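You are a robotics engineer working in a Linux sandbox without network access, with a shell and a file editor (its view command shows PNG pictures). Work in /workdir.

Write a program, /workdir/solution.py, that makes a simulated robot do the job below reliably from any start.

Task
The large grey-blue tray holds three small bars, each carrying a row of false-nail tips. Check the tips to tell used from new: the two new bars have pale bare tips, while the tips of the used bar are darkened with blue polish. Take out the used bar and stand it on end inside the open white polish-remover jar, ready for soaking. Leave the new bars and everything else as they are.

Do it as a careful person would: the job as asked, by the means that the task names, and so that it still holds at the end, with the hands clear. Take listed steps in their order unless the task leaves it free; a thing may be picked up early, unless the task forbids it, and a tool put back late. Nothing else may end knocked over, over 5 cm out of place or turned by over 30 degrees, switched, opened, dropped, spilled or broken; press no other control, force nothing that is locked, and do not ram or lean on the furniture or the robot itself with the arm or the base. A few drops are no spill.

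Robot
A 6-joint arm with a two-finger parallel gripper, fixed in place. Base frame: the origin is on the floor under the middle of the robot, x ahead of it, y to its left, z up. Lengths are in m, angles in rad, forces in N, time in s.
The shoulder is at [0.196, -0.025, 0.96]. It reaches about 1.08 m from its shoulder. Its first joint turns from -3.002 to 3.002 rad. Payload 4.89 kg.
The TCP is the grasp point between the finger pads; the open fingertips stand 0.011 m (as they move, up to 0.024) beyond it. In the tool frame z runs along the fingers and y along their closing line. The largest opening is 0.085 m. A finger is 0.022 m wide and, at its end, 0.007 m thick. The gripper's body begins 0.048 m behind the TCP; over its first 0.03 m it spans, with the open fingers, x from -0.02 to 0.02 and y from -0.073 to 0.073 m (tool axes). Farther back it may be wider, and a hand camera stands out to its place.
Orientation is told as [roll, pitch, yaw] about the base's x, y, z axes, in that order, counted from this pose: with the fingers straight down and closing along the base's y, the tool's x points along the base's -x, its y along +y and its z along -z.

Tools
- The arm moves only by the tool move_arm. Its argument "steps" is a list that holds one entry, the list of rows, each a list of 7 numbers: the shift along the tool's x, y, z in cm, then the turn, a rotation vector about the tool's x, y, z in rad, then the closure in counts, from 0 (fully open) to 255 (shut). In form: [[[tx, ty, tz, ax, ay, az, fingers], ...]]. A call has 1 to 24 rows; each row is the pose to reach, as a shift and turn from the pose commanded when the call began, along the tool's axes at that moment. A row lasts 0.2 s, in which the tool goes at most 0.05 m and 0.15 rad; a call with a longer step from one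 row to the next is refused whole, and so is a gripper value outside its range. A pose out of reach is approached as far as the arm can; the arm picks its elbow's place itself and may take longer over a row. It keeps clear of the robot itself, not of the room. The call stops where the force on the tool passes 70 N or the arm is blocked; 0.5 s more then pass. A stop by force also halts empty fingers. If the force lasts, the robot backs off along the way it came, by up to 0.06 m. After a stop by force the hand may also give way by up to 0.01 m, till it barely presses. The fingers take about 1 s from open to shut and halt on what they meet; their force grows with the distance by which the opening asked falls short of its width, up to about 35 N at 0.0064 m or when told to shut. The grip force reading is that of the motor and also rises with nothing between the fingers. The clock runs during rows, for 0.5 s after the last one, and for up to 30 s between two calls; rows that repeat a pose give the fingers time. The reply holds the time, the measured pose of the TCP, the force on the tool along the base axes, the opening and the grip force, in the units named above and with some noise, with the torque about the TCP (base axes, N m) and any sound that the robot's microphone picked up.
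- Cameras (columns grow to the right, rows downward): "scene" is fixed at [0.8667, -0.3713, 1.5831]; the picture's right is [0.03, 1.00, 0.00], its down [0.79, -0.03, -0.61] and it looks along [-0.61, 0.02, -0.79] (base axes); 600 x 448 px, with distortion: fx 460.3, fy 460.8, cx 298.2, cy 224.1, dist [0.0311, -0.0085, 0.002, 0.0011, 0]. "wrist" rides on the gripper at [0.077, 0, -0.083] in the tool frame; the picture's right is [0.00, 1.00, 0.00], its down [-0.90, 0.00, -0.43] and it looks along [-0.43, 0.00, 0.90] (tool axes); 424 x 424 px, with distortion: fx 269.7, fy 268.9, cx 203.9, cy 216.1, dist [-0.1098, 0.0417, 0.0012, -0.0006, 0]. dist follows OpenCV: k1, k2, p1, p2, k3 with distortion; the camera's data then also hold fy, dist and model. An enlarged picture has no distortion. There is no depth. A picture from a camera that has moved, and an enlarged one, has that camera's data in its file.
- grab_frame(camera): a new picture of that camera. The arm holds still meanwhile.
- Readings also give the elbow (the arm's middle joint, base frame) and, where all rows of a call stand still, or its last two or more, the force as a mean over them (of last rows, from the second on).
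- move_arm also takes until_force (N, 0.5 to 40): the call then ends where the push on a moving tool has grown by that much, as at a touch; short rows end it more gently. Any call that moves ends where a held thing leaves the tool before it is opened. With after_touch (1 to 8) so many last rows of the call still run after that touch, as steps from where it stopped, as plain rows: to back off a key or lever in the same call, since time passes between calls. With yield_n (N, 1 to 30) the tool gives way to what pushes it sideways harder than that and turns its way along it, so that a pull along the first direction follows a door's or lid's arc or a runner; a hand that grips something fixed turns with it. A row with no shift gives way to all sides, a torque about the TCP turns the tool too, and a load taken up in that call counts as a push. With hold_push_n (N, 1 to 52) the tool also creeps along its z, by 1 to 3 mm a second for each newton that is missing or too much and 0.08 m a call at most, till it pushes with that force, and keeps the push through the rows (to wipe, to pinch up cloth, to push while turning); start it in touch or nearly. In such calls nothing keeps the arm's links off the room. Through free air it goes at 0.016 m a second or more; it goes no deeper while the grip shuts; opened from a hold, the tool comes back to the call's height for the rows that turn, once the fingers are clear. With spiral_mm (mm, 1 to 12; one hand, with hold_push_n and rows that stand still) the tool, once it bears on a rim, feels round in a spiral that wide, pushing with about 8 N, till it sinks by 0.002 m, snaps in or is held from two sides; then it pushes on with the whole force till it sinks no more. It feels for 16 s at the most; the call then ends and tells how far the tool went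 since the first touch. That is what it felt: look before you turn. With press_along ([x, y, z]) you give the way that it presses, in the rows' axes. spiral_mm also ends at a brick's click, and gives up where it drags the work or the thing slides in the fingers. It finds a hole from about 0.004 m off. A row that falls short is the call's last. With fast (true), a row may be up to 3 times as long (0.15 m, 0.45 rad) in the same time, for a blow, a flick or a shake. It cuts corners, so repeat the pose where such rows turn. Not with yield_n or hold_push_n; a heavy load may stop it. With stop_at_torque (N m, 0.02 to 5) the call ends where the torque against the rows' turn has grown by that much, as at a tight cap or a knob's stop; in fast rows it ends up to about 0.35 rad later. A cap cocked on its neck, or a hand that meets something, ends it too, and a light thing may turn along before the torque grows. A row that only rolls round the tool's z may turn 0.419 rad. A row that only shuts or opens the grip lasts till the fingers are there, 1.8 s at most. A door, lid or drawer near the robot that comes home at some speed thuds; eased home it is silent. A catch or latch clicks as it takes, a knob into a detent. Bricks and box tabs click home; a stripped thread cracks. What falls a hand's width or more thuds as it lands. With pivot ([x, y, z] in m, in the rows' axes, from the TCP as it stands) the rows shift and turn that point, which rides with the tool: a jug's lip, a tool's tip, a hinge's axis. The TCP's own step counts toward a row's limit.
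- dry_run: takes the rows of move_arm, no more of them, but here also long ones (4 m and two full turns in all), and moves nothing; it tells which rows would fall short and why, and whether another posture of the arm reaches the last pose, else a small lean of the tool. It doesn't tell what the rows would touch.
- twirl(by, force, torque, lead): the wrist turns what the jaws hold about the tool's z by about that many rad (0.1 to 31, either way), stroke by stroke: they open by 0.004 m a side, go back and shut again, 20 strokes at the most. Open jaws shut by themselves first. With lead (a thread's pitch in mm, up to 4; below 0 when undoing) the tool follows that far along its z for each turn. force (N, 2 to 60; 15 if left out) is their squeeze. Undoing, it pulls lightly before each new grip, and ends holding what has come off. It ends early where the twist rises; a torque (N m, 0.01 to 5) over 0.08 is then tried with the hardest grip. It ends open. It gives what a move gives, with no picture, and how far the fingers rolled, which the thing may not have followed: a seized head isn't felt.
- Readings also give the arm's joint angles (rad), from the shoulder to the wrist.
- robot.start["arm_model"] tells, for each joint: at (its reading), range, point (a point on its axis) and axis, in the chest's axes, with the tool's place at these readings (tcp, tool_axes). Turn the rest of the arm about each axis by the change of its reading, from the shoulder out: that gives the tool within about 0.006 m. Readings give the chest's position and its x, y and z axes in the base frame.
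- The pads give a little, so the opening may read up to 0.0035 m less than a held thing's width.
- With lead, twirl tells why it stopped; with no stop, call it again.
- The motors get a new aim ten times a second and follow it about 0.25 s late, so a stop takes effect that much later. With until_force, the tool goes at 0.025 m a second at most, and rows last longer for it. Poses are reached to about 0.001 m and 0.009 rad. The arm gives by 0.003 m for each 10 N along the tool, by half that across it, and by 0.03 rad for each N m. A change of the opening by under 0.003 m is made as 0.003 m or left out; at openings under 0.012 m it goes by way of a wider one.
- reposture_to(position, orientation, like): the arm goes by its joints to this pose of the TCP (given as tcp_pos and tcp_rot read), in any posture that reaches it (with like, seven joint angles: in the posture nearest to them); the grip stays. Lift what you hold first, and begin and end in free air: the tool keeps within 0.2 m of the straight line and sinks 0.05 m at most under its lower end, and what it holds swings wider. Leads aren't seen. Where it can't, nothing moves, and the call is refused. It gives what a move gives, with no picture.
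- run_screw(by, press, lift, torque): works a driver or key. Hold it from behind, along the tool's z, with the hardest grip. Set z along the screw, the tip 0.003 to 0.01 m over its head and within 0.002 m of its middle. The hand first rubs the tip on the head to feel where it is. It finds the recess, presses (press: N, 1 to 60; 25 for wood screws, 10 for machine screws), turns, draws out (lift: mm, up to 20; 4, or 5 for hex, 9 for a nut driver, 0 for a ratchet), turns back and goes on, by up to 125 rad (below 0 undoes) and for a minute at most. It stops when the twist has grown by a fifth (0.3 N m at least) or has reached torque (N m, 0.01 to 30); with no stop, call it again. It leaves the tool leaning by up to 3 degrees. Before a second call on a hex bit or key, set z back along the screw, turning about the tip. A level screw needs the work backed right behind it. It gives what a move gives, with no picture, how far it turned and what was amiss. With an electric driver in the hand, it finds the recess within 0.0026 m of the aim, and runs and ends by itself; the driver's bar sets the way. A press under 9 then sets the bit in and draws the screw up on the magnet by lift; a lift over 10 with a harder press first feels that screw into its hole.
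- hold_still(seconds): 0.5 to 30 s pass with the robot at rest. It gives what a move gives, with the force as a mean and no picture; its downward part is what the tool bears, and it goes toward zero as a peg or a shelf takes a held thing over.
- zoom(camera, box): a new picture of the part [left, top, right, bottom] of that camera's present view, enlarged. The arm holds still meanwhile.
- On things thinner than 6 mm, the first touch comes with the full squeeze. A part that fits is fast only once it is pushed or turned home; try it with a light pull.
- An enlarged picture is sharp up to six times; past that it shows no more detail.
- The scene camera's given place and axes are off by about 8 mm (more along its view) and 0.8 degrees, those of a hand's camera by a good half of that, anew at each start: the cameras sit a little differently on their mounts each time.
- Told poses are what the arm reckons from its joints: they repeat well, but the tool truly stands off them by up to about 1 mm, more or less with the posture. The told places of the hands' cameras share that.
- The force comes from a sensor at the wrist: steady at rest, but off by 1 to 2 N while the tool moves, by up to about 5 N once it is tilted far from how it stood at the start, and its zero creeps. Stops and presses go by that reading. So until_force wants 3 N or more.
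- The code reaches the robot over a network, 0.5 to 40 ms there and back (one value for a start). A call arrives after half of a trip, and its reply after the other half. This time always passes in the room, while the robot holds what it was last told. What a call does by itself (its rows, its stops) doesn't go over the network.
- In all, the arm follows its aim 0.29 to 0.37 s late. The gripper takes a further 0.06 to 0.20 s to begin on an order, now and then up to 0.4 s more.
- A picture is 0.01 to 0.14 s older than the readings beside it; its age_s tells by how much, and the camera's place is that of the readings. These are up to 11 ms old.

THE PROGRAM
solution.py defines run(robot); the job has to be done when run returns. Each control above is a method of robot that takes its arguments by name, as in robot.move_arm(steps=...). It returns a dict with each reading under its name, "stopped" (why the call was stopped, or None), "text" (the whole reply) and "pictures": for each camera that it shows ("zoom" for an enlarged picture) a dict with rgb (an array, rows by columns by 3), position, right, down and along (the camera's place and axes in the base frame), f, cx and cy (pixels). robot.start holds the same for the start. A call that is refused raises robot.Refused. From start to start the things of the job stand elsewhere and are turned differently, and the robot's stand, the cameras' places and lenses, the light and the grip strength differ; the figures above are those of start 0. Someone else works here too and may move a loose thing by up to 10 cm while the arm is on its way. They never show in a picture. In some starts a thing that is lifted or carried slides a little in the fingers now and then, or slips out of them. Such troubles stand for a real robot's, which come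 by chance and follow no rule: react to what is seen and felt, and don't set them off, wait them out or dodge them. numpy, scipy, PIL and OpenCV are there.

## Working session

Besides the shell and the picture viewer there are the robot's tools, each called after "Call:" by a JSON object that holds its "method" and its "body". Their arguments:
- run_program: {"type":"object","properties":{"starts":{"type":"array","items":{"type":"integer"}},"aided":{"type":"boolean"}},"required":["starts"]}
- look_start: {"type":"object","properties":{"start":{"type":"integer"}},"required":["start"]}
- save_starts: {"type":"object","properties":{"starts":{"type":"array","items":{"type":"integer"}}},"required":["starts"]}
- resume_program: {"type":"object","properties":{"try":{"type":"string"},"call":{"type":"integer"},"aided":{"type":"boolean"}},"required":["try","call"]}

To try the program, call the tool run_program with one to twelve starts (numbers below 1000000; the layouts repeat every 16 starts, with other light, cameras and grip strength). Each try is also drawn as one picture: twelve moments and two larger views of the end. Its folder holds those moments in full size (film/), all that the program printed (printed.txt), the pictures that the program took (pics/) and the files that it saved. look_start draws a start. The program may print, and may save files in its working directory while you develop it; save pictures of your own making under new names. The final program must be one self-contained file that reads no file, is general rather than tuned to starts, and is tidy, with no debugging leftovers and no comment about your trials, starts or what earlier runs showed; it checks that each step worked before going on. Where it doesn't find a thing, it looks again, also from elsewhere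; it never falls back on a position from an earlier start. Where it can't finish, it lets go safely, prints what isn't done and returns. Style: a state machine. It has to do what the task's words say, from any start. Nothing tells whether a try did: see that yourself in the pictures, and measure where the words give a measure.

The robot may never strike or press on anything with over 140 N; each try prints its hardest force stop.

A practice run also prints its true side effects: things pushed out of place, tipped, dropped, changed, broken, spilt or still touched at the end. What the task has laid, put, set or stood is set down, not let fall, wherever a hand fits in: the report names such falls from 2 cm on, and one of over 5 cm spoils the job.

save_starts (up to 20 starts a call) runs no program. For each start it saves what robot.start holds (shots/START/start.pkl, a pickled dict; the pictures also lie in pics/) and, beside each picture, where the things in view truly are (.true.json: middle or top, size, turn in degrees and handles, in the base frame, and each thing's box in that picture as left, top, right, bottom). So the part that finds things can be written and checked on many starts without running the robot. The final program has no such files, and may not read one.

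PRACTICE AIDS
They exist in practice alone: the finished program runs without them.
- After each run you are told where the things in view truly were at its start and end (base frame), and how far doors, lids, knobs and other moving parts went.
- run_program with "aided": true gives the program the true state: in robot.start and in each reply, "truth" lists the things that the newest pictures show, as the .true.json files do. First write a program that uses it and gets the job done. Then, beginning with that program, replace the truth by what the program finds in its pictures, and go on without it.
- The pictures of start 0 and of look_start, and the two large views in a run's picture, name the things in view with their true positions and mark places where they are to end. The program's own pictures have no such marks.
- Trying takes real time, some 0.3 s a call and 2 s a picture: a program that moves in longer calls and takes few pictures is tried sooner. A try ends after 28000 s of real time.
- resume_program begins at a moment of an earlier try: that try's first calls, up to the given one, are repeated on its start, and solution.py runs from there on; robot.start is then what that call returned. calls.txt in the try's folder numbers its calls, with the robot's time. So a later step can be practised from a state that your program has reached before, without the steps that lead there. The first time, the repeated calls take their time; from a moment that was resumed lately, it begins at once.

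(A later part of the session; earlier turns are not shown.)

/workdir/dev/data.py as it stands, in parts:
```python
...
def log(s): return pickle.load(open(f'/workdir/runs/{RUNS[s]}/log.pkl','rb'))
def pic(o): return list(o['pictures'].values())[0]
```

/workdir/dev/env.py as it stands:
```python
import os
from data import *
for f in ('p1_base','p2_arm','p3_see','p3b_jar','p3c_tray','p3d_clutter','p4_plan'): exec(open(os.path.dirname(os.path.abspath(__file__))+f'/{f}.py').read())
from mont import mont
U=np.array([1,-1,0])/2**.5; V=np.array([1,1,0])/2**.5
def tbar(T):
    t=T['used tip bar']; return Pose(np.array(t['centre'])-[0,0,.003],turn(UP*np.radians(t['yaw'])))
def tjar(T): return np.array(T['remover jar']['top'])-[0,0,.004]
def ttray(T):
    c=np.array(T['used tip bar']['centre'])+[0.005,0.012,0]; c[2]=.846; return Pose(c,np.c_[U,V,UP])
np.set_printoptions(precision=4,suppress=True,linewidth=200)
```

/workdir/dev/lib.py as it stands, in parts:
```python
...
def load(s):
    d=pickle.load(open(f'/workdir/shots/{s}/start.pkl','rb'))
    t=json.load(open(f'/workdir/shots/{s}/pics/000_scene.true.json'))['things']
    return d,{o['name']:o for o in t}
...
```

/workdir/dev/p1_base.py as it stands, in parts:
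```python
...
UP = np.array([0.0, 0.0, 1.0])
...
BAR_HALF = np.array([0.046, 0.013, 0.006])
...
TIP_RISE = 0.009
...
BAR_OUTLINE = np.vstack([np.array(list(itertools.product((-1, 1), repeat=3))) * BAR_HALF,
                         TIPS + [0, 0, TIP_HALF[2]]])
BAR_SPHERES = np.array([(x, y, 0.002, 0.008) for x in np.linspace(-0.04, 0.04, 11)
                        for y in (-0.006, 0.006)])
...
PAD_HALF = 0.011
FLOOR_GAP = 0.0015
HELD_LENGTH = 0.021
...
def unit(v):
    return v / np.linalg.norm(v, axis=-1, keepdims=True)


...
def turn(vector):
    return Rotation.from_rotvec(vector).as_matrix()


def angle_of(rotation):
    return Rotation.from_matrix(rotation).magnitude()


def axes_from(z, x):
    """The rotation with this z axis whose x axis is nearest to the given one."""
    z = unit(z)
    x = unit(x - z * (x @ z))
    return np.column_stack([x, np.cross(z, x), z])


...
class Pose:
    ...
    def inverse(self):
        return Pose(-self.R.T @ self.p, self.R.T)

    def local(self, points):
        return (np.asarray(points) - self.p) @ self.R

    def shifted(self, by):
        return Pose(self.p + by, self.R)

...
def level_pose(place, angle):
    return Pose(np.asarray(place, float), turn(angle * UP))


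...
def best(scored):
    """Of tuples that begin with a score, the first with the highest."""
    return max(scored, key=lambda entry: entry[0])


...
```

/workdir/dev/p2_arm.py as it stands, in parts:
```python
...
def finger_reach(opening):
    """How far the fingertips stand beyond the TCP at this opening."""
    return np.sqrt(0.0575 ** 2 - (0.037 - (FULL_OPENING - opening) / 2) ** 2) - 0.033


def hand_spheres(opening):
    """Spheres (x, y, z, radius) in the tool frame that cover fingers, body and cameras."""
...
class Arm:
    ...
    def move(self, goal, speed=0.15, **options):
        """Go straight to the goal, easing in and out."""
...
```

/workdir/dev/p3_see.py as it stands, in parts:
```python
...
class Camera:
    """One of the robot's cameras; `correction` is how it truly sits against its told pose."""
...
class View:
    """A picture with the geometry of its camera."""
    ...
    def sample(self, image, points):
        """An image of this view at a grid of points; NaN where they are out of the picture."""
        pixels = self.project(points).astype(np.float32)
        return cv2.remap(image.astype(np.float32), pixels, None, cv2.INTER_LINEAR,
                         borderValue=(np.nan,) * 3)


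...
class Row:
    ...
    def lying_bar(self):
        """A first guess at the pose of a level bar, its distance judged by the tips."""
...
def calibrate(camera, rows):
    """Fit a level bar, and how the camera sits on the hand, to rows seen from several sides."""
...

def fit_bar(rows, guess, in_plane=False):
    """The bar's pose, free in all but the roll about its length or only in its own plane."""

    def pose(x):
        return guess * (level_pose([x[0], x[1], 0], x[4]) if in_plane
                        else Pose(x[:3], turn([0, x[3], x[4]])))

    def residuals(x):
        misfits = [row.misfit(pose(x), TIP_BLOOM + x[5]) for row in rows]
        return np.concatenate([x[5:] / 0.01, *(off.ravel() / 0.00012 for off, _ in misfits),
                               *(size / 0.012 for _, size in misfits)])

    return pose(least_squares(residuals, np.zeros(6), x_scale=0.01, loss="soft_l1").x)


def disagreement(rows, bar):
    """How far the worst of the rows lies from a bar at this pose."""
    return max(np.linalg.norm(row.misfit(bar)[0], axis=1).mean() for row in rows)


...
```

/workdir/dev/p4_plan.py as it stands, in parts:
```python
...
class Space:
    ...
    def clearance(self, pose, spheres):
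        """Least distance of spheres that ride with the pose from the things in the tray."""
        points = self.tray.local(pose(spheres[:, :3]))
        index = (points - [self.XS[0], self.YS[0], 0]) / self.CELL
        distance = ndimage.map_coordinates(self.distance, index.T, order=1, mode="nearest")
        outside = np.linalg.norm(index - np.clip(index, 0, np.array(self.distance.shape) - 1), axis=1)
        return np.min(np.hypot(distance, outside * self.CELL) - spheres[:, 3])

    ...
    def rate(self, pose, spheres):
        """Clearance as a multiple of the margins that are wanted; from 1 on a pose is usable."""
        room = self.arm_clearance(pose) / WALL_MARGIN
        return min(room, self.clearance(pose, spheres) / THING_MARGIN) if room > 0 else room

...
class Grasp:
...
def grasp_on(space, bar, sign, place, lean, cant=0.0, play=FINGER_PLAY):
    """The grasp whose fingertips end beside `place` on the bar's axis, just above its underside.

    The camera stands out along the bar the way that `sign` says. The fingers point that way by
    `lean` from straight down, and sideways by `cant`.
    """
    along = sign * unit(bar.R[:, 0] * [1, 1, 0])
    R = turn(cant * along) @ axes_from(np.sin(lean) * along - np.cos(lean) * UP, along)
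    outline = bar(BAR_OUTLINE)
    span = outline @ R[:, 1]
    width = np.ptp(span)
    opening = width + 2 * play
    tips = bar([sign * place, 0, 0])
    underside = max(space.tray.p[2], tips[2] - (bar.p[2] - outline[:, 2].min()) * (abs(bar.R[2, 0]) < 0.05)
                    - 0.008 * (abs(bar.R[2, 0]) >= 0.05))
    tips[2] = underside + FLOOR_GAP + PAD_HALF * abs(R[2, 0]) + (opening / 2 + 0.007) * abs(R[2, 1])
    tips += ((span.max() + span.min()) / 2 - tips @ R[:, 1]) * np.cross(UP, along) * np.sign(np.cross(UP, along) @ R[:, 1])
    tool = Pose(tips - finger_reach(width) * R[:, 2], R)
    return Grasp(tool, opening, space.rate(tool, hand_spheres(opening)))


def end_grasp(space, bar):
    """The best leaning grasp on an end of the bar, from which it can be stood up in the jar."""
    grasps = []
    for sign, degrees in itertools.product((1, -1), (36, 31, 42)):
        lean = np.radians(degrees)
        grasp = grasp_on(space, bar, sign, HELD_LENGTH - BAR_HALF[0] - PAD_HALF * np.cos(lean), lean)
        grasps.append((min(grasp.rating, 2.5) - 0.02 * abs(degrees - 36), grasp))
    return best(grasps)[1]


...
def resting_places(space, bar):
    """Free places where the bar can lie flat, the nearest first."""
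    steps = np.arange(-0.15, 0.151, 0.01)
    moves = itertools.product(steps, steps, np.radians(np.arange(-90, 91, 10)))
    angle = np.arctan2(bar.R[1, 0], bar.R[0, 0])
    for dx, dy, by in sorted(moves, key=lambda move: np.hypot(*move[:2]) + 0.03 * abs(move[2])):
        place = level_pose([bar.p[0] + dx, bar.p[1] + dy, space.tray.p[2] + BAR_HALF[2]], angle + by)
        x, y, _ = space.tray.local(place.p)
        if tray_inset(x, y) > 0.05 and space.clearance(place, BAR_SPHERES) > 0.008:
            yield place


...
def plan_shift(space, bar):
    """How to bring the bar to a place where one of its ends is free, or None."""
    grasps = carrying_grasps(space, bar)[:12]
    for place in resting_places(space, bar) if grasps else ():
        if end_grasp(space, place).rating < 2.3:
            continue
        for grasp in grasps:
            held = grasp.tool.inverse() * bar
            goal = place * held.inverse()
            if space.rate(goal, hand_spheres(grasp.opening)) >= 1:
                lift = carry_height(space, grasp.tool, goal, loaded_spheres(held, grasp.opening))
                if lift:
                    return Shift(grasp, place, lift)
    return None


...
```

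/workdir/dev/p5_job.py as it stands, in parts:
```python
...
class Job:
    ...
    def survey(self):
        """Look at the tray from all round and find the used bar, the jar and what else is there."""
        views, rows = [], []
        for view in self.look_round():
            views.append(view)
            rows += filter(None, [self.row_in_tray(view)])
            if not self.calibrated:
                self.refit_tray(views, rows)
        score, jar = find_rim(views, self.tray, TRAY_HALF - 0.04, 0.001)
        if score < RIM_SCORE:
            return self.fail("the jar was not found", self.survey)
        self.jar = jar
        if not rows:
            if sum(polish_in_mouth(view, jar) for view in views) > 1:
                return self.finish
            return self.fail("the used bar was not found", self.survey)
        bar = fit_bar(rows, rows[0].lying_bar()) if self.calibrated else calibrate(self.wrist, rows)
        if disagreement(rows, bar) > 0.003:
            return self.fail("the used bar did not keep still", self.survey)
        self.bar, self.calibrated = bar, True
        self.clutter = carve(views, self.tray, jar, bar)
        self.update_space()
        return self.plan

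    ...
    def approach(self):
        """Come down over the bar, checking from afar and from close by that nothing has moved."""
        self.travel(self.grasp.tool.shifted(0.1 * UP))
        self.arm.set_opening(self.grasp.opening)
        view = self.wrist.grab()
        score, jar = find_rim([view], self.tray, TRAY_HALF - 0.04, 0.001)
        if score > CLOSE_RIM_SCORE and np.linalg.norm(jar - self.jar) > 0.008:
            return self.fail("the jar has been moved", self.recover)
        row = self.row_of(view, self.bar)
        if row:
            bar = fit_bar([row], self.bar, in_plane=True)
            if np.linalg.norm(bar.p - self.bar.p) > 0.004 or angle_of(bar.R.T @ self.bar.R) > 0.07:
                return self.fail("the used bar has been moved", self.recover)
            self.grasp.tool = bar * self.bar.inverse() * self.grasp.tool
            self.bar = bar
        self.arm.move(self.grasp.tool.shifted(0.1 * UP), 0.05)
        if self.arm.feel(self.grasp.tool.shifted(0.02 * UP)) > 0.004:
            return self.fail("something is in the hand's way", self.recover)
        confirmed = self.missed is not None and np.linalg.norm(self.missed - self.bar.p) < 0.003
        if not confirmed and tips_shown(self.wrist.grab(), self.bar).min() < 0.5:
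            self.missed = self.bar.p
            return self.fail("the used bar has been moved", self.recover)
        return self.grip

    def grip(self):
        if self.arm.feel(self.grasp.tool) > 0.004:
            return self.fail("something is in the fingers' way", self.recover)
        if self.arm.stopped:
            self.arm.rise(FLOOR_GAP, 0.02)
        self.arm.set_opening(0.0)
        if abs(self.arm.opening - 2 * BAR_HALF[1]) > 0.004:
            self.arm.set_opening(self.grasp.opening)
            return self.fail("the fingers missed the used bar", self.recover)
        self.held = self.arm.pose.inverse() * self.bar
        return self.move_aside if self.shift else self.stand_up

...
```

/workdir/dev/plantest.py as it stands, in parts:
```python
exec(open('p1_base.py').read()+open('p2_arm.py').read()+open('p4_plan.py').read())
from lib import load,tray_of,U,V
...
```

```bash
cd /workdir/dev
python3 - <<'EOF'
s=open('p4_plan.py').read()
i=s.index('    outline = bar(BAR_OUTLINE)\n    span'); j=s.index('def end_grasp')
s=s[:i]+'''    span = bar(BAR_OUTLINE) @ R[:, 1]
    width = np.ptp(span)
    opening = width + 2 * play
    section = bar(BAR_OUTLINE * [0, 1, 1] + [sign * place, 0, 0])
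    tips = bar([sign * place, 0, 0])
    tips[2] = (max(space.tray.p[2], section[:, 2].min() - 0.002) + FLOOR_GAP
               + PAD_HALF * abs(R[2, 0]) + (opening / 2 + FINGER_THICKNESS) * abs(R[2, 1]))
    tips += (span.min() + width / 2 - tips @ R[:, 1]) * R[:, 1] * [1, 1, 0]
    tool = Pose(tips - finger_reach(width) * R[:, 2], R)
    return Grasp(tool, opening, space.rate(tool, hand_spheres(opening)))


def squared_up(bar, axis, width=None):
    """The bar turned the least way that puts a pair of its faces square to the axis.

    With a width, only a pair that lies that far apart will do, and None means that none does.
    """
    along = unit(bar.R[:, 0] - (bar.R[:, 0] @ axis) * axis)
    poses = [Pose(bar.p, turn(k * np.pi / 2 * along) @ axes_from(axis, along)) for k in range(4)]
    poses = [pose for pose in poses
             if width is None or abs(np.ptp(pose(BAR_OUTLINE) @ axis) - width) < 0.0035]
    return min(poses, key=lambda pose: angle_of(pose.R.T @ bar.R), default=None)


def pinched(tool, bar, width=None):
    """The bar's pose in the tool's frame once the pads have shut on it, or None."""
    closing = np.array([0.0, 1.0, 0.0])
    held = squared_up(tool.inverse() * bar, closing, width)
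    if held is None:
        return None
    span = held(BAR_OUTLINE) @ closing
    return held.shifted(-(span.min() + span.max()) / 2 * closing)


'''+s[j:]
i=s.index("    angle = np.arctan2(bar.R[1, 0]"); j=s.index("        x, y, _ = space.tray.local(place.p)")
s=s[:i]+'''    lying = squared_up(bar, UP)
    lying = lying.shifted((space.tray.p[2] - lying(BAR_OUTLINE)[:, 2].min()) * UP)
    for dx, dy, angle in sorted(moves, key=lambda move: np.hypot(*move[:2]) + 0.03 * abs(move[2])):
        place = Pose(lying.p + [dx, dy, 0], turn(angle * UP) @ lying.R)
'''+s[j:]
s=s.replace("space.clearance(place, BAR_SPHERES) > 0.008","space.clearance(place, BAR_SPHERES) > 0.008")
s=s.replace("            held = grasp.tool.inverse() * bar\n","            held = pinched(grasp.tool, bar)\n")
s=s.replace("Free places where the bar can lie flat","Free places where the bar can lie level")
open('p4_plan.py','w').write(s)
s=open('p1_base.py').read()
s=s.replace("FLOOR_GAP =","FINGER_THICKNESS = 0.007\nFLOOR_GAP =")
open('p1_base.py','w').write(s)
s=open('p3_see.py').read()
s=s.replace('''def fit_bar(rows, guess, in_plane=False):
    """The bar's pose, free in all but the roll about its length or only in its own plane."""

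    def pose(x):
        return guess * (level_pose([x[0], x[1], 0], x[4]) if in_plane
                        else Pose(x[:3], turn([0, x[3], x[4]])))
''','''def fit_bar(rows, guess, sliding=False):
    """The bar's pose, free in all but the roll about its length, or only to slide on the level."""

    def pose(x):
        if sliding:
            return Pose(guess.p + [x[0], x[1], 0], turn(x[4] * UP) @ guess.R)
        return guess * Pose(x[:3], turn([0, x[3], x[4]]))
''')
s=s.replace('''def disagreement(''','''def fit_fallen_bar(rows, views, floor):
    """The pose of a bar that may lie on any side: the one whose base shows blackest."""
    first = rows[0].lying_bar()
    base = np.array([[(x, y, z) for x in np.linspace(-0.04, 0.04, 9)]
                     for y in (-0.011, 0.011) for z in (-0.004, 0.004)])
    shades = [np.where(view.polish, 0, view.rgb.mean(axis=2)) for view in views]
    fits = []
    for roll in np.radians(np.arange(0, 360, 15)):
        R = turn([roll, 0, 0])
        bar = fit_bar(rows, first * Pose(TIP_RISE * (UP - R[:, 2]), R))
        shade = np.nanmean([np.log(view.sample(image, bar(base)) + 30)
                            for view, image in zip(views, shades)])
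        sunk = max(0, floor - 0.002 - bar(BAR_OUTLINE)[:, 2].min())
        fits.append((-shade - 50 * sunk, bar))
    return best(fits)[1]


def disagreement(''')
open('p3_see.py','w').write(s)
s=open('p5_job.py').read()
s=s.replace("bar = fit_bar(rows, rows[0].lying_bar()) if self.calibrated else calibrate(self.wrist, rows)","bar = fit_fallen_bar(rows, views, jar[2]) if self.calibrated else calibrate(self.wrist, rows)")
s=s.replace("in_plane=True","sliding=True")
s=s.replace('''        if abs(self.arm.opening - 2 * BAR_HALF[1]) > 0.004:
''','''        self.held = pinched(self.arm.pose, self.bar, self.arm.opening)
        if self.held is None:
''').replace('''        self.held = self.arm.pose.inverse() * self.bar
        return self.move_aside''','''        return self.move_aside''')
open('p5_job.py','w').write(s)
EOF
cat > t31.py <<'EOF'
from env import *
import sys
def surveys(run):
    L=pickle.load(open(f'/workdir/runs/{run}/log.pkl','rb')); S=pickle.load(open(f'/workdir/runs/{run}/snaps.pkl','rb'))
    cam=Camera(None,'w'); cam.correction=Pose(*S[-1][2]); tray=Pose(*S[-1][1]['tray']); groups=[]; prev=''
    for e in L:
        if e[0].startswith('survey'):
            if not prev.startswith('survey') or (e[0]=='survey' and sum(x[0]=='survey' for x in groups[-1])==6): groups.append([])
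            groups[-1].append(e)
        prev=e[0]
    for g in groups:
        views=[View(pic(e[1]),cam) for e in g if e[0]=='survey']; zs=[View(pic(e[1]),cam) for e in g if e[0]=='surveyZ']
        yield tray,views,zs,g[-1][3]
if __name__=='__main__':
  for run in sys.argv[1:]:
    for tray,views,zs,T in surveys(run):
        rows=list(filter(None,map(find_row,zs))); t=T['used tip bar']
        if not rows: print(run,'no rows',len(zs),t['tilt']); continue
        b=fit_fallen_bar(rows,views,tray.p[2])
        print(run,len(rows),'tilt %.0f'%np.degrees(np.arccos(b.R[2,2])),'true',t['tilt'],'err',np.round(1e3*(b([0,0,.003])-t['centre']),1),'dis %.1f'%(1e3*disagreement(rows,b)),'pitch %.1f'%np.degrees(b.R[2,0]))
EOF
python3 t31.py 016_start112 017_start144 018_start200 018_start201 018_start203 018_start204 018_start206 018_start212; python3 t30.py 30 0.5
```

```text
016_start112 4 tilt 0 true 0 err [ 0.5  0.8 -0.3] dis 0.2 pitch 0.1
016_start112 2 tilt 90 true 121 err [3.4 4.6 3.8] dis 0.8 pitch 0.9
016_start112 1 tilt 135 true 121 err [ -8.7 -17.8 -13.1] dis 0.3 pitch -2.9
016_start112 2 tilt 75 true 121 err [3.8 4.8 2.5] dis 0.9 pitch 0.9
016_start112 2 tilt 75 true 90 err [1.4 1.7 2.5] dis 0.2 pitch 2.8
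016_start112 2 tilt 75 true 90 err [1.3 1.3 1.8] dis 0.2 pitch 2.1
016_start112 2 tilt 75 true 90 err [0.8 0.6 1.6] dis 0.3 pitch 2.1
016_start112 2 tilt 75 true 90 err [1. 1. 2.] dis 0.3 pitch 2.0
017_start144 4 tilt 0 true 0 err [-0.4  0.5 -0.3] dis 0.1 pitch 0.1
017_start144 5 tilt 0 true 0 err [-1.   0.4 -0.8] dis 0.3 pitch 0.2
018_start200 6 tilt 0 true 0 err [ 0.2  0.3 -0.8] dis 0.3 pitch 0.0
018_start200 6 tilt 0 true 0 err [-0.  -0.1 -0.7] dis 0.4 pitch 0.2
018_start200 6 tilt 0 true 0 err [-0.2  0.8 -0.7] dis 0.3 pitch 0.2
018_start201 5 tilt 0 true 0 err [-0.  -0.1 -0.1] dis 0.3 pitch 0.1
018_start201 4 tilt 0 true 0 err [-0.1 -0.4 -0.2] dis 0.4 pitch 0.2
018_start203 6 tilt 0 true 0 err [0.  0.2 0.4] dis 0.4 pitch 0.1
018_start203 6 tilt 0 true 0 err [0.2 0.1 0.4] dis 0.4 pitch 0.2
018_start204 6 tilt 0 true 0 err [ 0.5 -0.2 -0.1] dis 0.4 pitch 0.0
018_start204 6 tilt 0 true 0 err [0.5 0.3 0.1] dis 0.6 pitch 0.2
018_start206 5 tilt 0 true 0 err [ 0.1 -0.2 -0.5] dis 0.4 pitch 0.0
018_start206 4 tilt 0 true 0 err [ 0.3 -1.  -0.5] dis 0.3 pitch 0.0
018_start212 6 tilt 0 true 0 err [-0.2  0.9 -1.3] dis 0.4 pitch 0.0
018_start212 6 tilt 0 true 0 err [-0.1  0.4 -1.2] dis 0.4 pitch 0.2
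Counter({'shift': 303, 'end': 175, 'nograsp': 2}) max time 1.9
5 nograsp -76.0 19.0 96 [-123.    3.] 1.8 6.1
5 nograsp -75.0 15.0 90 [-123.    3.] 1.8 5.7
```

```bash
cd /workdir/dev; ls; cat build.sh; wc -l head.py p*.py; cat head.py p1_base.py p2_arm.py
```

```text
aided.py
aided2.py
ba0.py
build.sh
data.py
env.py
good_v1_dev.py
head.py
lib.py
mont.py
motion.py
p1_base.py
p2_arm.py
p3_see.py
p3b_jar.py
p3c_tray.py
p3d_clutter.py
p4_plan.py
p5_job.py
plantest.py
probe.py
show.py
t1.py
t10.py
t11.py
t12.py
t13.py
t14.py
t2.py
t20.py
t21.py
t22.py
t23.py
t24.py
t25.py
t3.py
t30.py
t31.py
t4.py
t5.py
t6.py
t7.py
t8.py
t9.py
wrap.py
#!/bin/bash
cd /workdir/dev
python3 - "$1" <<'PY'
import sys
parts=[open(f+'.py').read().strip('\n') for f in 'p1_base p2_arm p3_see p3b_jar p3c_tray p3d_clutter p4_plan p5_job'.split()]
s=open('head.py').read()+'\n\n\n'.join(parts)+'\n'
if sys.argv[1]=='dev': s+=open('wrap.py').read()
open('/workdir/solution.py','w').write(s)
PY
python3 -c "import runpy; runpy.run_path('/workdir/solution.py')"; wc -l /workdir/solution.py
    6 head.py
  141 p1_base.py
  151 p2_arm.py
  232 p3_see.py
   41 p3b_jar.py
   54 p3c_tray.py
   44 p3d_clutter.py
  260 p4_plan.py
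  316 p5_job.py
   27 plantest.py
   12 probe.py
 1284 total
"""Stand the used nail-tip bar, the one with blue tips, on end in the open polish-remover jar.

The bar is gripped at one end with the hand leaning, so that a quarter turn stands it up and the
fingers stay outside the jar. Lengths are in metres, angles in radians.
"""

import collections
import contextlib
import functools
import itertools
from dataclasses import dataclass

import cv2
import numpy as np
from scipy import ndimage
from scipy.optimize import least_squares
from scipy.spatial.transform import Rotation

UP = np.array([0.0, 0.0, 1.0])

# The bar, in its own frame: x along it, z towards the tips, origin in the middle of its base.
BAR_HALF = np.array([0.046, 0.013, 0.006])
TIP_PITCH = 0.017
TIP_RISE = 0.009
TIP_HALF = np.array([0.0063, 0.0112, 0.003])
TIP_BLOOM = 1.05  # how much larger than it is a tip's blue patch looks
TIPS = np.array([[k * TIP_PITCH, 0.0, TIP_RISE] for k in range(-2, 3)])
BAR_OUTLINE = np.vstack([np.array(list(itertools.product((-1, 1), repeat=3))) * BAR_HALF,
                         TIPS + [0, 0, TIP_HALF[2]]])
BAR_SPHERES = np.array([(x, y, 0.002, 0.008) for x in np.linspace(-0.04, 0.04, 11)
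                        for y in (-0.006, 0.006)])

# The jar; heights count from the tray's floor.
JAR_HEIGHT = 0.080
JAR_FLOOR = 0.004
JAR_RADIUS = 0.028
JAR_SHOULDER = 0.056
COLLAR_RADIUS = 0.025
RIM_INNER = 0.0200
RIM_OUTER = 0.0225

# The tray, and the room that there is round it.
TRAY_HALF = np.array([0.175, 0.1325])
TRAY_CORNER = 0.045
TRAY_FLANGE = 0.010
TRAY_SLOPE = 0.020
TRAY_DEPTH = 0.036
WALL_FACE = 0.2105
WALL_THICKNESS = 0.100
WALL_END = 0.305
END_GAP = 0.080

# The hand.
FULL_OPENING = 0.0852
PAD_HALF = 0.011
FINGER_THICKNESS = 0.007
FLOOR_GAP = 0.0015
HELD_LENGTH = 0.021
FINGER_PLAY = 0.006
RELEASE_OPENING = 0.040
HAND_BULK = np.array([[0.085, 0, -0.096, 0.022], [0, 0.05, -0.05, 0.025], [0, -0.05, -0.05, 0.025]])
CAMERA_PLACE = np.array([0.077, 0.0, -0.083])
CAMERA_PITCH = 0.445

# The distances that the hand keeps at the least.
WALL_MARGIN = 0.012
THING_MARGIN = 0.003

# How well a thing has to show to count as found.
TRAY_SCORE = 0.07
RIM_SCORE = 0.15
CLOSE_RIM_SCORE = 0.27


# ---------------------------------------------------------------- geometry

def unit(v):
    return v / np.linalg.norm(v, axis=-1, keepdims=True)


def heading(angle):
    return np.array([np.cos(angle), np.sin(angle), 0.0])


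def turn(vector):
    return Rotation.from_rotvec(vector).as_matrix()


def angle_of(rotation):
    return Rotation.from_matrix(rotation).magnitude()


def axes_from(z, x):
    """The rotation with this z axis whose x axis is nearest to the given one."""
    z = unit(z)
    x = unit(x - z * (x @ z))
    return np.column_stack([x, np.cross(z, x), z])


@dataclass
class Pose:
    p: np.ndarray
    R: np.ndarray

    def __call__(self, points):
        return np.asarray(points) @ self.R.T + self.p

    def __mul__(self, other):
        return Pose(self(other.p), self.R @ other.R)

    def inverse(self):
        return Pose(-self.R.T @ self.p, self.R.T)

    def local(self, points):
        return (np.asarray(points) - self.p) @ self.R

    def shifted(self, by):
        return Pose(self.p + by, self.R)

    def carry(self, spheres):
        return np.column_stack([self(spheres[:, :3]), spheres[:, 3]])


def level_pose(place, angle):
    return Pose(np.asarray(place, float), turn(angle * UP))


def level_grid(frame, half, cell):
    """A grid of points in the frame's xy plane, centred on its origin."""
    xs, ys = (np.arange(-round(h / cell), round(h / cell) + 1) * cell for h in half)
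    x, y = np.meshgrid(xs, ys, indexing="ij")
    return frame(np.stack([x, y, np.zeros_like(x)], axis=-1))


def box_distance(dx, dy):
    """Signed distance from a rectangle, given how far a point lies beyond each pair of sides."""
    return np.hypot(np.maximum(dx, 0), np.maximum(dy, 0)) + np.minimum(np.maximum(dx, dy), 0)


def best(scored):
    """Of tuples that begin with a score, the first with the highest."""
    return max(scored, key=lambda entry: entry[0])


LEVEL = Pose(np.zeros(3), np.eye(3))


# ---------------------------------------------------------------- the arm

def finger_reach(opening):
    """How far the fingertips stand beyond the TCP at this opening."""
    return np.sqrt(0.0575 ** 2 - (0.037 - (FULL_OPENING - opening) / 2) ** 2) - 0.033


def hand_spheres(opening):
    """Spheres (x, y, z, radius) in the tool frame that cover fingers, body and cameras."""
    tip, gap = finger_reach(opening), opening / 2
    links = [  # (y, z) of both ends, half width along x, radius
        ((gap + 0.0035, tip - 0.003), (gap + 0.0035, tip - 0.037), 0.0080, 0.004),
        ((gap + 0.0100, tip - 0.009), (gap + 0.0100, tip - 0.040), 0.0045, 0.004),
        ((gap + 0.0100, tip - 0.043), (gap + 0.0255, tip - 0.051), 0.0080, 0.007),
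        ((gap + 0.0255, tip - 0.051), (0.061, -0.073), 0.0080, 0.007),
        ((gap + 0.0075, tip - 0.045), (0.013, -0.078), 0.0135, 0.007),
        ((0.010, -0.080), (0.028, -0.086), 0.0080, 0.018)]
    spheres = [(x, side * y, z, radius)
               for start, end, half, radius in links for y, z in np.linspace(start, end, 8)
               for x in (-half, 0.0, half) for side in (-1, 1)]
    spheres += [(0.0, 0.0, z, 0.041) for z in np.arange(-0.24, -0.11, 0.02)]
    spheres += [(-0.045, y, z, 0.014) for y in (-0.01, 0.01) for z in (-0.082, -0.095, -0.108)]
    spheres += [(0.085, 0.0, -0.096, 0.022), (0.06, 0.0, -0.11, 0.01)]
    return np.array(spheres)


class Kinematics:
    """Closed-form posture of the arm (elbow up) for a pose of the tool."""

    def __init__(self, start):
        model = start["arm_model"]
        points, axes = np.array(model["point"]), np.array(model["axis"])
        tcp, across = np.array(model["tcp"]), axes[1]
        self.base = points[0] + start["chest position"]
        self.offset = (tcp - points[0]) @ across
        self.forearm_offset = (points[4] - points[0]) @ across
        self.upper = np.linalg.norm(np.cross(points[3] - points[1], across))
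        self.fore = np.linalg.norm(np.cross(points[4] - points[3], across))
        self.wrist = (points[5] - points[6]) @ axes[5]
        self.hand = (tcp - points[5]) @ axes[6]
        self.roll_limit = model["range"][6][1] - 0.08

    def _wrist(self, p, z):
        centre = p - self.hand * z
        x, y, _ = centre - self.base
        bearing = np.arctan2(y, x) - np.arcsin(min(1.0, self.offset / np.hypot(x, y)))
        across = heading(bearing + np.pi / 2)
        return centre, across, unit(np.cross(across, z))

    def roll(self, pose):
        """The last joint's angle."""
        x, _, z = pose.R.T
        link = self._wrist(pose.p, z)[2]
        return np.arctan2(np.cross(link, x) @ z, link @ x)

    def with_roll(self, p, z, roll):
        return Pose(p, axes_from(z, turn(z * roll) @ self._wrist(p, z)[2]))

    def spheres(self, pose):
        """Spheres that cover forearm and wrist, or None where the pose is not safely reached."""
        z = pose.R[:, 2]
        centre, across, link = self._wrist(pose.p, z)
        knuckle = centre + self.wrist * link
        line = knuckle - self.offset * across - self.base
        span = np.linalg.norm(line)
        if (not 0.25 < span < self.upper + self.fore - 0.03 or abs(across @ z) > 0.92
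                or abs(self.roll(pose)) > self.roll_limit):
            return None
        bend = np.arccos((self.upper ** 2 + span ** 2 - self.fore ** 2) / (2 * self.upper * span))
        elbow = self.base + self.upper * turn(-bend * across) @ unit(line)
        end = self.base + line + self.forearm_offset * across
        return np.array([[*elbow, 0.055], *([*p, 0.04] for p in np.linspace(elbow, end, 9)),
                         [*(end - 0.02 * across), 0.04], [*(knuckle + 0.015 * link), 0.045],
                         [*centre, 0.058]])

    def between(self, start, goal, shares):
        """Poses along a straight way on which the last joint turns evenly within its range."""
        first, last = self.roll(start), self.roll(goal)
        z, goal_z = start.R[:, 2], goal.R[:, 2]
        return [self.with_roll(start.p + s * (goal.p - start.p), unit(z + s * (goal_z - z)),
                               first + s * (last - first)) for s in shares]


class Halted(Exception):
    """A move ended before its goal."""


class Arm:
    """Moves the tool to poses in the base frame and keeps the newest readings."""

    MAX_ROWS = 20
    TURN_PER_ROW = 0.09
    SHUT = 255

    def __init__(self, robot):
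        self.robot = robot
        self.kinematics = Kinematics(robot.start)
        self.closure = 0
        self._read(robot.start)

    @property
    def holding(self):
        return self.closure == self.SHUT and self.opening > 0.012

    def _read(self, reply):
        turned = Rotation.from_euler("xyz", reply["tcp_rot"]).as_matrix()
        self.pose = Pose(np.array(reply["tcp_pos"], float), turned @ np.diag([-1.0, 1.0, -1.0]))
        self.opening = reply["width"]
        self.stopped = reply["stopped"]

    def _steps(self, poses):
        steps = [self.pose.inverse() * pose for pose in poses]
        return [[[*(100 * step.p).tolist(), *Rotation.from_matrix(step.R).as_rotvec().tolist(),
                  self.closure] for step in steps]]

    def _send(self, poses, **options):
        self._read(self.robot.move_arm(steps=self._steps(poses), **options))
        miss = self.pose.inverse() * poses[-1]
        if self.stopped or np.linalg.norm(miss.p) > 0.008 or angle_of(miss.R) > 0.04:
            raise Halted(self.stopped or "the pose was not reached")

    def can_reach(self, way):
        poses = [pose for start, goal in zip([self.pose, *way], way)
                 for pose in self.kinematics.between(start, goal, np.linspace(0, 1, 8)[1:])]
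        return "would fall short" not in self.robot.dry_run(steps=self._steps(poses))["text"]

    def move(self, goal, speed=0.15, **options):
        """Go straight to the goal, easing in and out."""
        probe = self.kinematics.between(self.pose, goal, np.linspace(0, 1, 9))
        swing = 8 * max(angle_of(a.R.T @ b.R) for a, b in zip(probe, probe[1:]))
        length = np.linalg.norm(goal.p - self.pose.p)
        count = int(max(length / (0.2 * speed), swing / self.TURN_PER_ROW)) + 2
        share = np.linspace(0, 1, count + 1)[1:]
        share -= 0.4 * np.sin(2 * np.pi * share) / (2 * np.pi)
        way = self.kinematics.between(self.pose, goal, share) + [goal]
        for first in range(0, len(way), self.MAX_ROWS):
            self._send(way[first:first + self.MAX_ROWS], **options)

    def feel(self, goal):
        """Go slowly to the goal or to the first touch; tells how much of the way is left."""
        with contextlib.suppress(Halted):
            self.move(goal, 0.02, until_force=4)
        return np.linalg.norm(goal.p - self.pose.p)

    def rise(self, by, speed=0.08):
        self.move(self.pose.shifted(by * UP), speed)

    def set_opening(self, opening):
        self.closure = int(np.clip(round(self.SHUT * (1 - opening / FULL_OPENING)), 0, self.SHUT))
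        with contextlib.suppress(Halted):
            self._send([self.pose] * 4)
```

```bash
cd /workdir/dev; cat p3_see.py p3b_jar.py
```

```text
# ---------------------------------------------------------------- pictures

class Camera:
    """One of the robot's cameras; `correction` is how it truly sits against its told pose."""

    def __init__(self, robot, name):
        self.robot, self.name = robot, name
        self.correction = Pose(np.zeros(3), np.eye(3))

    def grab(self):
        return View(self.robot.grab_frame(camera=self.name)["pictures"][self.name], self)

    def zoom(self, view, pixels):
        """An enlarged picture of the part of the present view that holds these pixels."""
        low = np.clip(np.min(pixels, axis=0), 0, view.size - 24)
        high = np.clip(np.max(pixels, axis=0), low + 24, view.size)
        reply = self.robot.zoom(camera=self.name, box=[*map(int, low), *map(int, high)])
        return View(reply["pictures"]["zoom"], self)


class View:
    """A picture with the geometry of its camera."""

    def __init__(self, picture, camera):
        self.camera = camera
        self.rgb = cv2.GaussianBlur(picture["rgb"].astype(np.float32), (0, 0), 0.7)
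        self.size = np.array(self.rgb.shape[1::-1])
        self.told = Pose(np.array(picture["position"], float),
                         np.column_stack([picture[key] for key in ("right", "down", "along")]))
        self.focal = np.array([picture["f"], picture.get("fy", picture["f"])])
        self.centre = np.array([picture["cx"], picture["cy"]])
        self.distortion = picture.get("dist", [0.0] * 5)

    @property
    def pose(self):
        return self.told * self.camera.correction

    def blueness(self):
        level = (self.rgb[..., 2] - self.rgb[..., 0]) / (self.rgb.mean(axis=2) + 25)
        return level - np.clip(np.median(level), -0.1, 0.15)

    def greenness(self):
        return (self.rgb[..., 1] - self.rgb[..., 0]) / (self.rgb.mean(axis=2) + 25)

    def polish(self):
        return (self.blueness > 0.3) & (self.greenness > 0.22)

    def _distort(self, flat):
        k1, k2, p1, p2, k3 = self.distortion
        x, y = flat[..., 0], flat[..., 1]
        r2 = np.minimum(x * x + y * y, 2.0)
        scale = 1 + r2 * (k1 + r2 * (k2 + r2 * k3))
        return np.stack([x * scale + 2 * p1 * x * y + p2 * (r2 + 2 * x * x),
                         y * scale + 2 * p2 * x * y + p1 * (r2 + 2 * y * y)], axis=-1)

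    def project(self, points):
        local = self.pose.local(points)
        flat = local[..., :2] / np.maximum(local[..., 2:], 1e-3)
        return self._distort(flat) * self.focal + self.centre

    def directions(self, pixels):
        """Unit rays through the pixels, in the camera's own frame."""
        flat = target = (np.asarray(pixels, float) - self.centre) / self.focal
        for _ in range(6):
            flat = flat + target - self._distort(flat)
        return unit(np.concatenate([flat, np.ones_like(flat[..., :1])], axis=-1))

    def sample(self, image, points):
        """An image of this view at a grid of points; NaN where they are out of the picture."""
        pixels = self.project(points).astype(np.float32)
        return cv2.remap(image.astype(np.float32), pixels, None, cv2.INTER_LINEAR,
                         borderValue=(np.nan,) * 3)


# ---------------------------------------------------------------- the used bar

def spot_polish(view):
    """Pixel boxes round the polish-blue patches that lie on something black, the likeliest first."""
    brightness = view.rgb.mean(axis=2)
    polish = cv2.morphologyEx(view.polish.astype(np.uint8), cv2.MORPH_OPEN, np.ones((2, 2))) > 0
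    labels, _ = ndimage.label(ndimage.maximum_filter(polish, 5) | ndimage.grey_closing(polish, 15))
    spots = []
    for label, (rows, columns) in enumerate(ndimage.find_objects(labels), 1):
        patch = labels == label
        blue, beside = brightness[patch & polish], brightness[patch & ~polish]
        if 12 <= len(blue) < 3 * len(beside):
            black = np.mean(beside < 0.7 * np.median(blue))
            box = np.array([[columns.start, rows.start], [columns.stop, rows.stop]])
            margin = 8 + 0.15 * np.ptp(box, axis=0).max()
            spots.append((black * min(len(blue), 100), box + [[-margin], [margin]]))
    return [box for score, box in sorted(spots, key=lambda spot: -spot[0]) if score > 0]


@dataclass
class Row:
    """Blue tips seen in a row: the ray to each (camera frame) and the angle that it spans."""

    view: View
    rays: np.ndarray
    spans: np.ndarray

    def misfit(self, bar, scale=1.0):
        """How far each tip is seen from where a bar at this pose has it, and how much too large."""
        seen = self.view.pose.inverse() * bar
        centres = seen(TIPS)
        rays, distances = unit(centres), np.linalg.norm(centres, axis=1)
        areas = np.pi * TIP_HALF.prod() * np.linalg.norm(rays @ seen.R / TIP_HALF, axis=1)
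        order = slice(None, None, 1 if (rays[-1] - rays[0]) @ (self.rays[-1] - self.rays[0]) > 0 else -1)
        off = (self.rays[order] - rays) * distances[:, None]
        size = np.log(self.spans[order] * distances / (scale * np.sqrt(areas)))
        return off, size

    def lying_bar(self):
        """A first guess at the pose of a level bar, its distance judged by the tips."""
        rays = self.rays @ self.view.pose.R.T
        steps = rays / -rays[:, 2:]
        line = steps[-1] - steps[0]
        if len(rays) > 2:
            drop = TIP_PITCH * (len(rays) - 1) / np.linalg.norm(line)
        else:
            area = np.pi * TIP_HALF.prod() * np.linalg.norm(rays[0] / [0.007, 0.007, TIP_HALF[2]])
            drop = -rays[0, 2] * TIP_BLOOM * np.sqrt(area) / self.spans.max()
        return level_pose(self.view.pose.p + drop * steps.mean(axis=0) - TIP_RISE * UP,
                          np.arctan2(line[1], line[0]))


def blue_blobs(view, level):
    """Middle, ray and angular span of each compact blue patch."""
    mask = cv2.morphologyEx((view.blueness > level).astype(np.uint8), cv2.MORPH_OPEN, np.ones((3, 3)))
    blobs = []
    for contour in cv2.findContours(mask, cv2.RETR_EXTERNAL, cv2.CHAIN_APPROX_NONE)[0]:
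        hull = cv2.convexHull(contour)
        area = cv2.contourArea(hull)
        if area < 25 or cv2.contourArea(contour) < 0.7 * area:
            continue
        rays = view.directions(hull[:, 0])
        axes = axes_from(rays.mean(axis=0), np.array([1.0, 0.0, 0.0]))
        local = rays @ axes
        moments = cv2.moments((1000 * local[:, :2] / local[:, 2:]).astype(np.float32))
        middle = np.array([moments["m10"], moments["m01"], 1000 * moments["m00"]])
        blobs.append((axes @ unit(middle), (np.sqrt(moments["m00"]) + 900 / view.focal[0]) / 1000))
    return blobs


def find_row(view, least=len(TIPS)):
    """The longest row of like, evenly spaced blue patches, or None if it has too few."""
    longest = []
    for level in (0.33, 0.45, 0.55):
        blobs = blue_blobs(view, level)
        longest = longest or sorted(blobs, key=lambda blob: blob[1])[-1:]
        for first, second in itertools.permutations(blobs, 2):
            row, step = [first], second[0] - first[0]
            if not 0.55 < np.linalg.norm(step) / first[1] < 2.2:
                continue
            while len(row) < len(TIPS):
                ray, span = min(blobs, key=lambda blob: np.linalg.norm(blob[0] - row[-1][0] - step))
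                if (np.linalg.norm(ray - row[-1][0] - step) > 0.3 * np.linalg.norm(step)
                        or abs(np.log(span / row[-1][1])) > 0.2):
                    break
                step = ray - row[-1][0]
                row.append((ray, span))
            longest = max(longest, row, key=len)
        if len(longest) == len(TIPS):
            break
    if len(longest) < least:
        return None
    return Row(view, *map(np.array, zip(*longest)))


def calibrate(camera, rows):
    """Fit a level bar, and how the camera sits on the hand, to rows seen from several sides."""
    guess = rows[0].lying_bar()

    def settle(x):
        camera.correction = Pose(x[:3], turn(x[3:6]))
        return guess * level_pose(x[6:9], x[9])

    def residuals(x):
        bar = settle(x)
        offs = [row.misfit(bar)[0] for row in rows]
        return np.concatenate([x[:3] / 0.004, x[3:6] / 0.008,
                               *(off.mean(axis=0) / 0.0005 for off in offs),
                               *((off - off.mean(axis=0)).ravel() / 0.00015 for off in offs)])

    return settle(least_squares(residuals, np.zeros(10), x_scale=0.01, loss="soft_l1").x)


def fit_bar(rows, guess, sliding=False):
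    """The bar's pose, free in all but the roll about its length, or only to slide on the level."""

    def pose(x):
        if sliding:
            return Pose(guess.p + [x[0], x[1], 0], turn(x[4] * UP) @ guess.R)
        return guess * Pose(x[:3], turn([0, x[3], x[4]]))

    def residuals(x):
        misfits = [row.misfit(pose(x), TIP_BLOOM + x[5]) for row in rows]
        return np.concatenate([x[5:] / 0.01, *(off.ravel() / 0.00012 for off, _ in misfits),
                               *(size / 0.012 for _, size in misfits)])

    return pose(least_squares(residuals, np.zeros(6), x_scale=0.01, loss="soft_l1").x)


def fit_fallen_bar(rows, views, floor):
    """The pose of a bar that may lie on any side: the one whose base shows blackest."""
    first = rows[0].lying_bar()
    base = np.array([[(x, y, z) for x in np.linspace(-0.04, 0.04, 9)]
                     for y in (-0.011, 0.011) for z in (-0.004, 0.004)])
    shades = [np.where(view.polish, 0, view.rgb.mean(axis=2)) for view in views]
    fits = []
    for roll in np.radians(np.arange(0, 360, 15)):
        R = turn([roll, 0, 0])
        bar = fit_bar(rows, first * Pose(TIP_RISE * (UP - R[:, 2]), R))
        shade = np.nanmean([np.log(view.sample(image, bar(base)) + 30)
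                            for view, image in zip(views, shades)])
        sunk = max(0, floor - 0.002 - bar(BAR_OUTLINE)[:, 2].min())
        fits.append((-shade - 50 * sunk, bar))
    return best(fits)[1]


def disagreement(rows, bar):
    """How far the worst of the rows lies from a bar at this pose."""
    return max(np.linalg.norm(row.misfit(bar)[0], axis=1).mean() for row in rows)


def tips_shown(view, bar):
    """For each tip of a bar at this pose, the share of it that the view shows blue."""
    spots = TIPS[:, None] + np.linspace(-0.008, 0.008, 9)[:, None] * [0, 1, 0]
    return np.mean(view.sample(view.polish, bar(spots)) > 0.5, axis=1)
# ---------------------------------------------------------------- the jar

def jar_rings(jar, *rings):
    """Points on level circles round the jar's axis, each given by its radius and height."""
    return np.array([jar + radius * heading(angle) + z * UP
                     for angle in np.linspace(0, 2 * np.pi, 24) for radius, z in rings])


def ring_kernel(cell):
    """Answers to a bright ring of the rim's size round a darker mouth."""
    radius = np.linalg.norm(level_grid(LEVEL, (0.027, 0.027), cell), axis=-1)
    kernel = 0
    for middle, weight in (((RIM_INNER + RIM_OUTER) / 2, 1.0), (RIM_INNER - 0.0012, -0.55),
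                           (RIM_OUTER + 0.0012, -0.45)):
        ring = np.exp(-0.5 * ((radius - middle) / 0.0006) ** 2)
        kernel = kernel + weight * ring / ring.sum()
    return kernel


def find_rim(views, frame, half, cell):
    """How well the jar's rim shows over this part of the frame's plane, and the jar's foot."""
    grid = level_grid(frame.shifted(JAR_HEIGHT * UP), np.add(half, 0.027), cell)
    scores = []
    for view in views:
        white = view.sample(np.log(view.rgb.min(axis=2) + 40), grid)
        hidden = np.isnan(white)
        score = cv2.filter2D(np.where(hidden, 0, white), -1, ring_kernel(cell))
        whole = ndimage.distance_transform_edt(np.pad(~hidden, 1), cell)[1:-1, 1:-1] > 0.0255
        scores.append(score * whole)
    score = np.mean(scores, axis=0)
    index = np.unravel_index(np.argmax(score), score.shape)
    return score[index], grid[index] - JAR_HEIGHT * UP


def polish_in_mouth(view, jar):
    """Whether a good part of a blue tip shows in the jar's mouth."""
    mouth = jar + JAR_HEIGHT * UP
    facing = Pose(mouth + 0.004 * UP, axes_from(mouth - view.pose.p, heading(0.0)))
    grid = level_grid(facing, (RIM_INNER, RIM_INNER), 0.001)
    inside = np.linalg.norm(grid - facing.p, axis=-1) < RIM_INNER
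    return np.sum(view.sample(view.polish, grid)[inside] > 0.5) > 50
```

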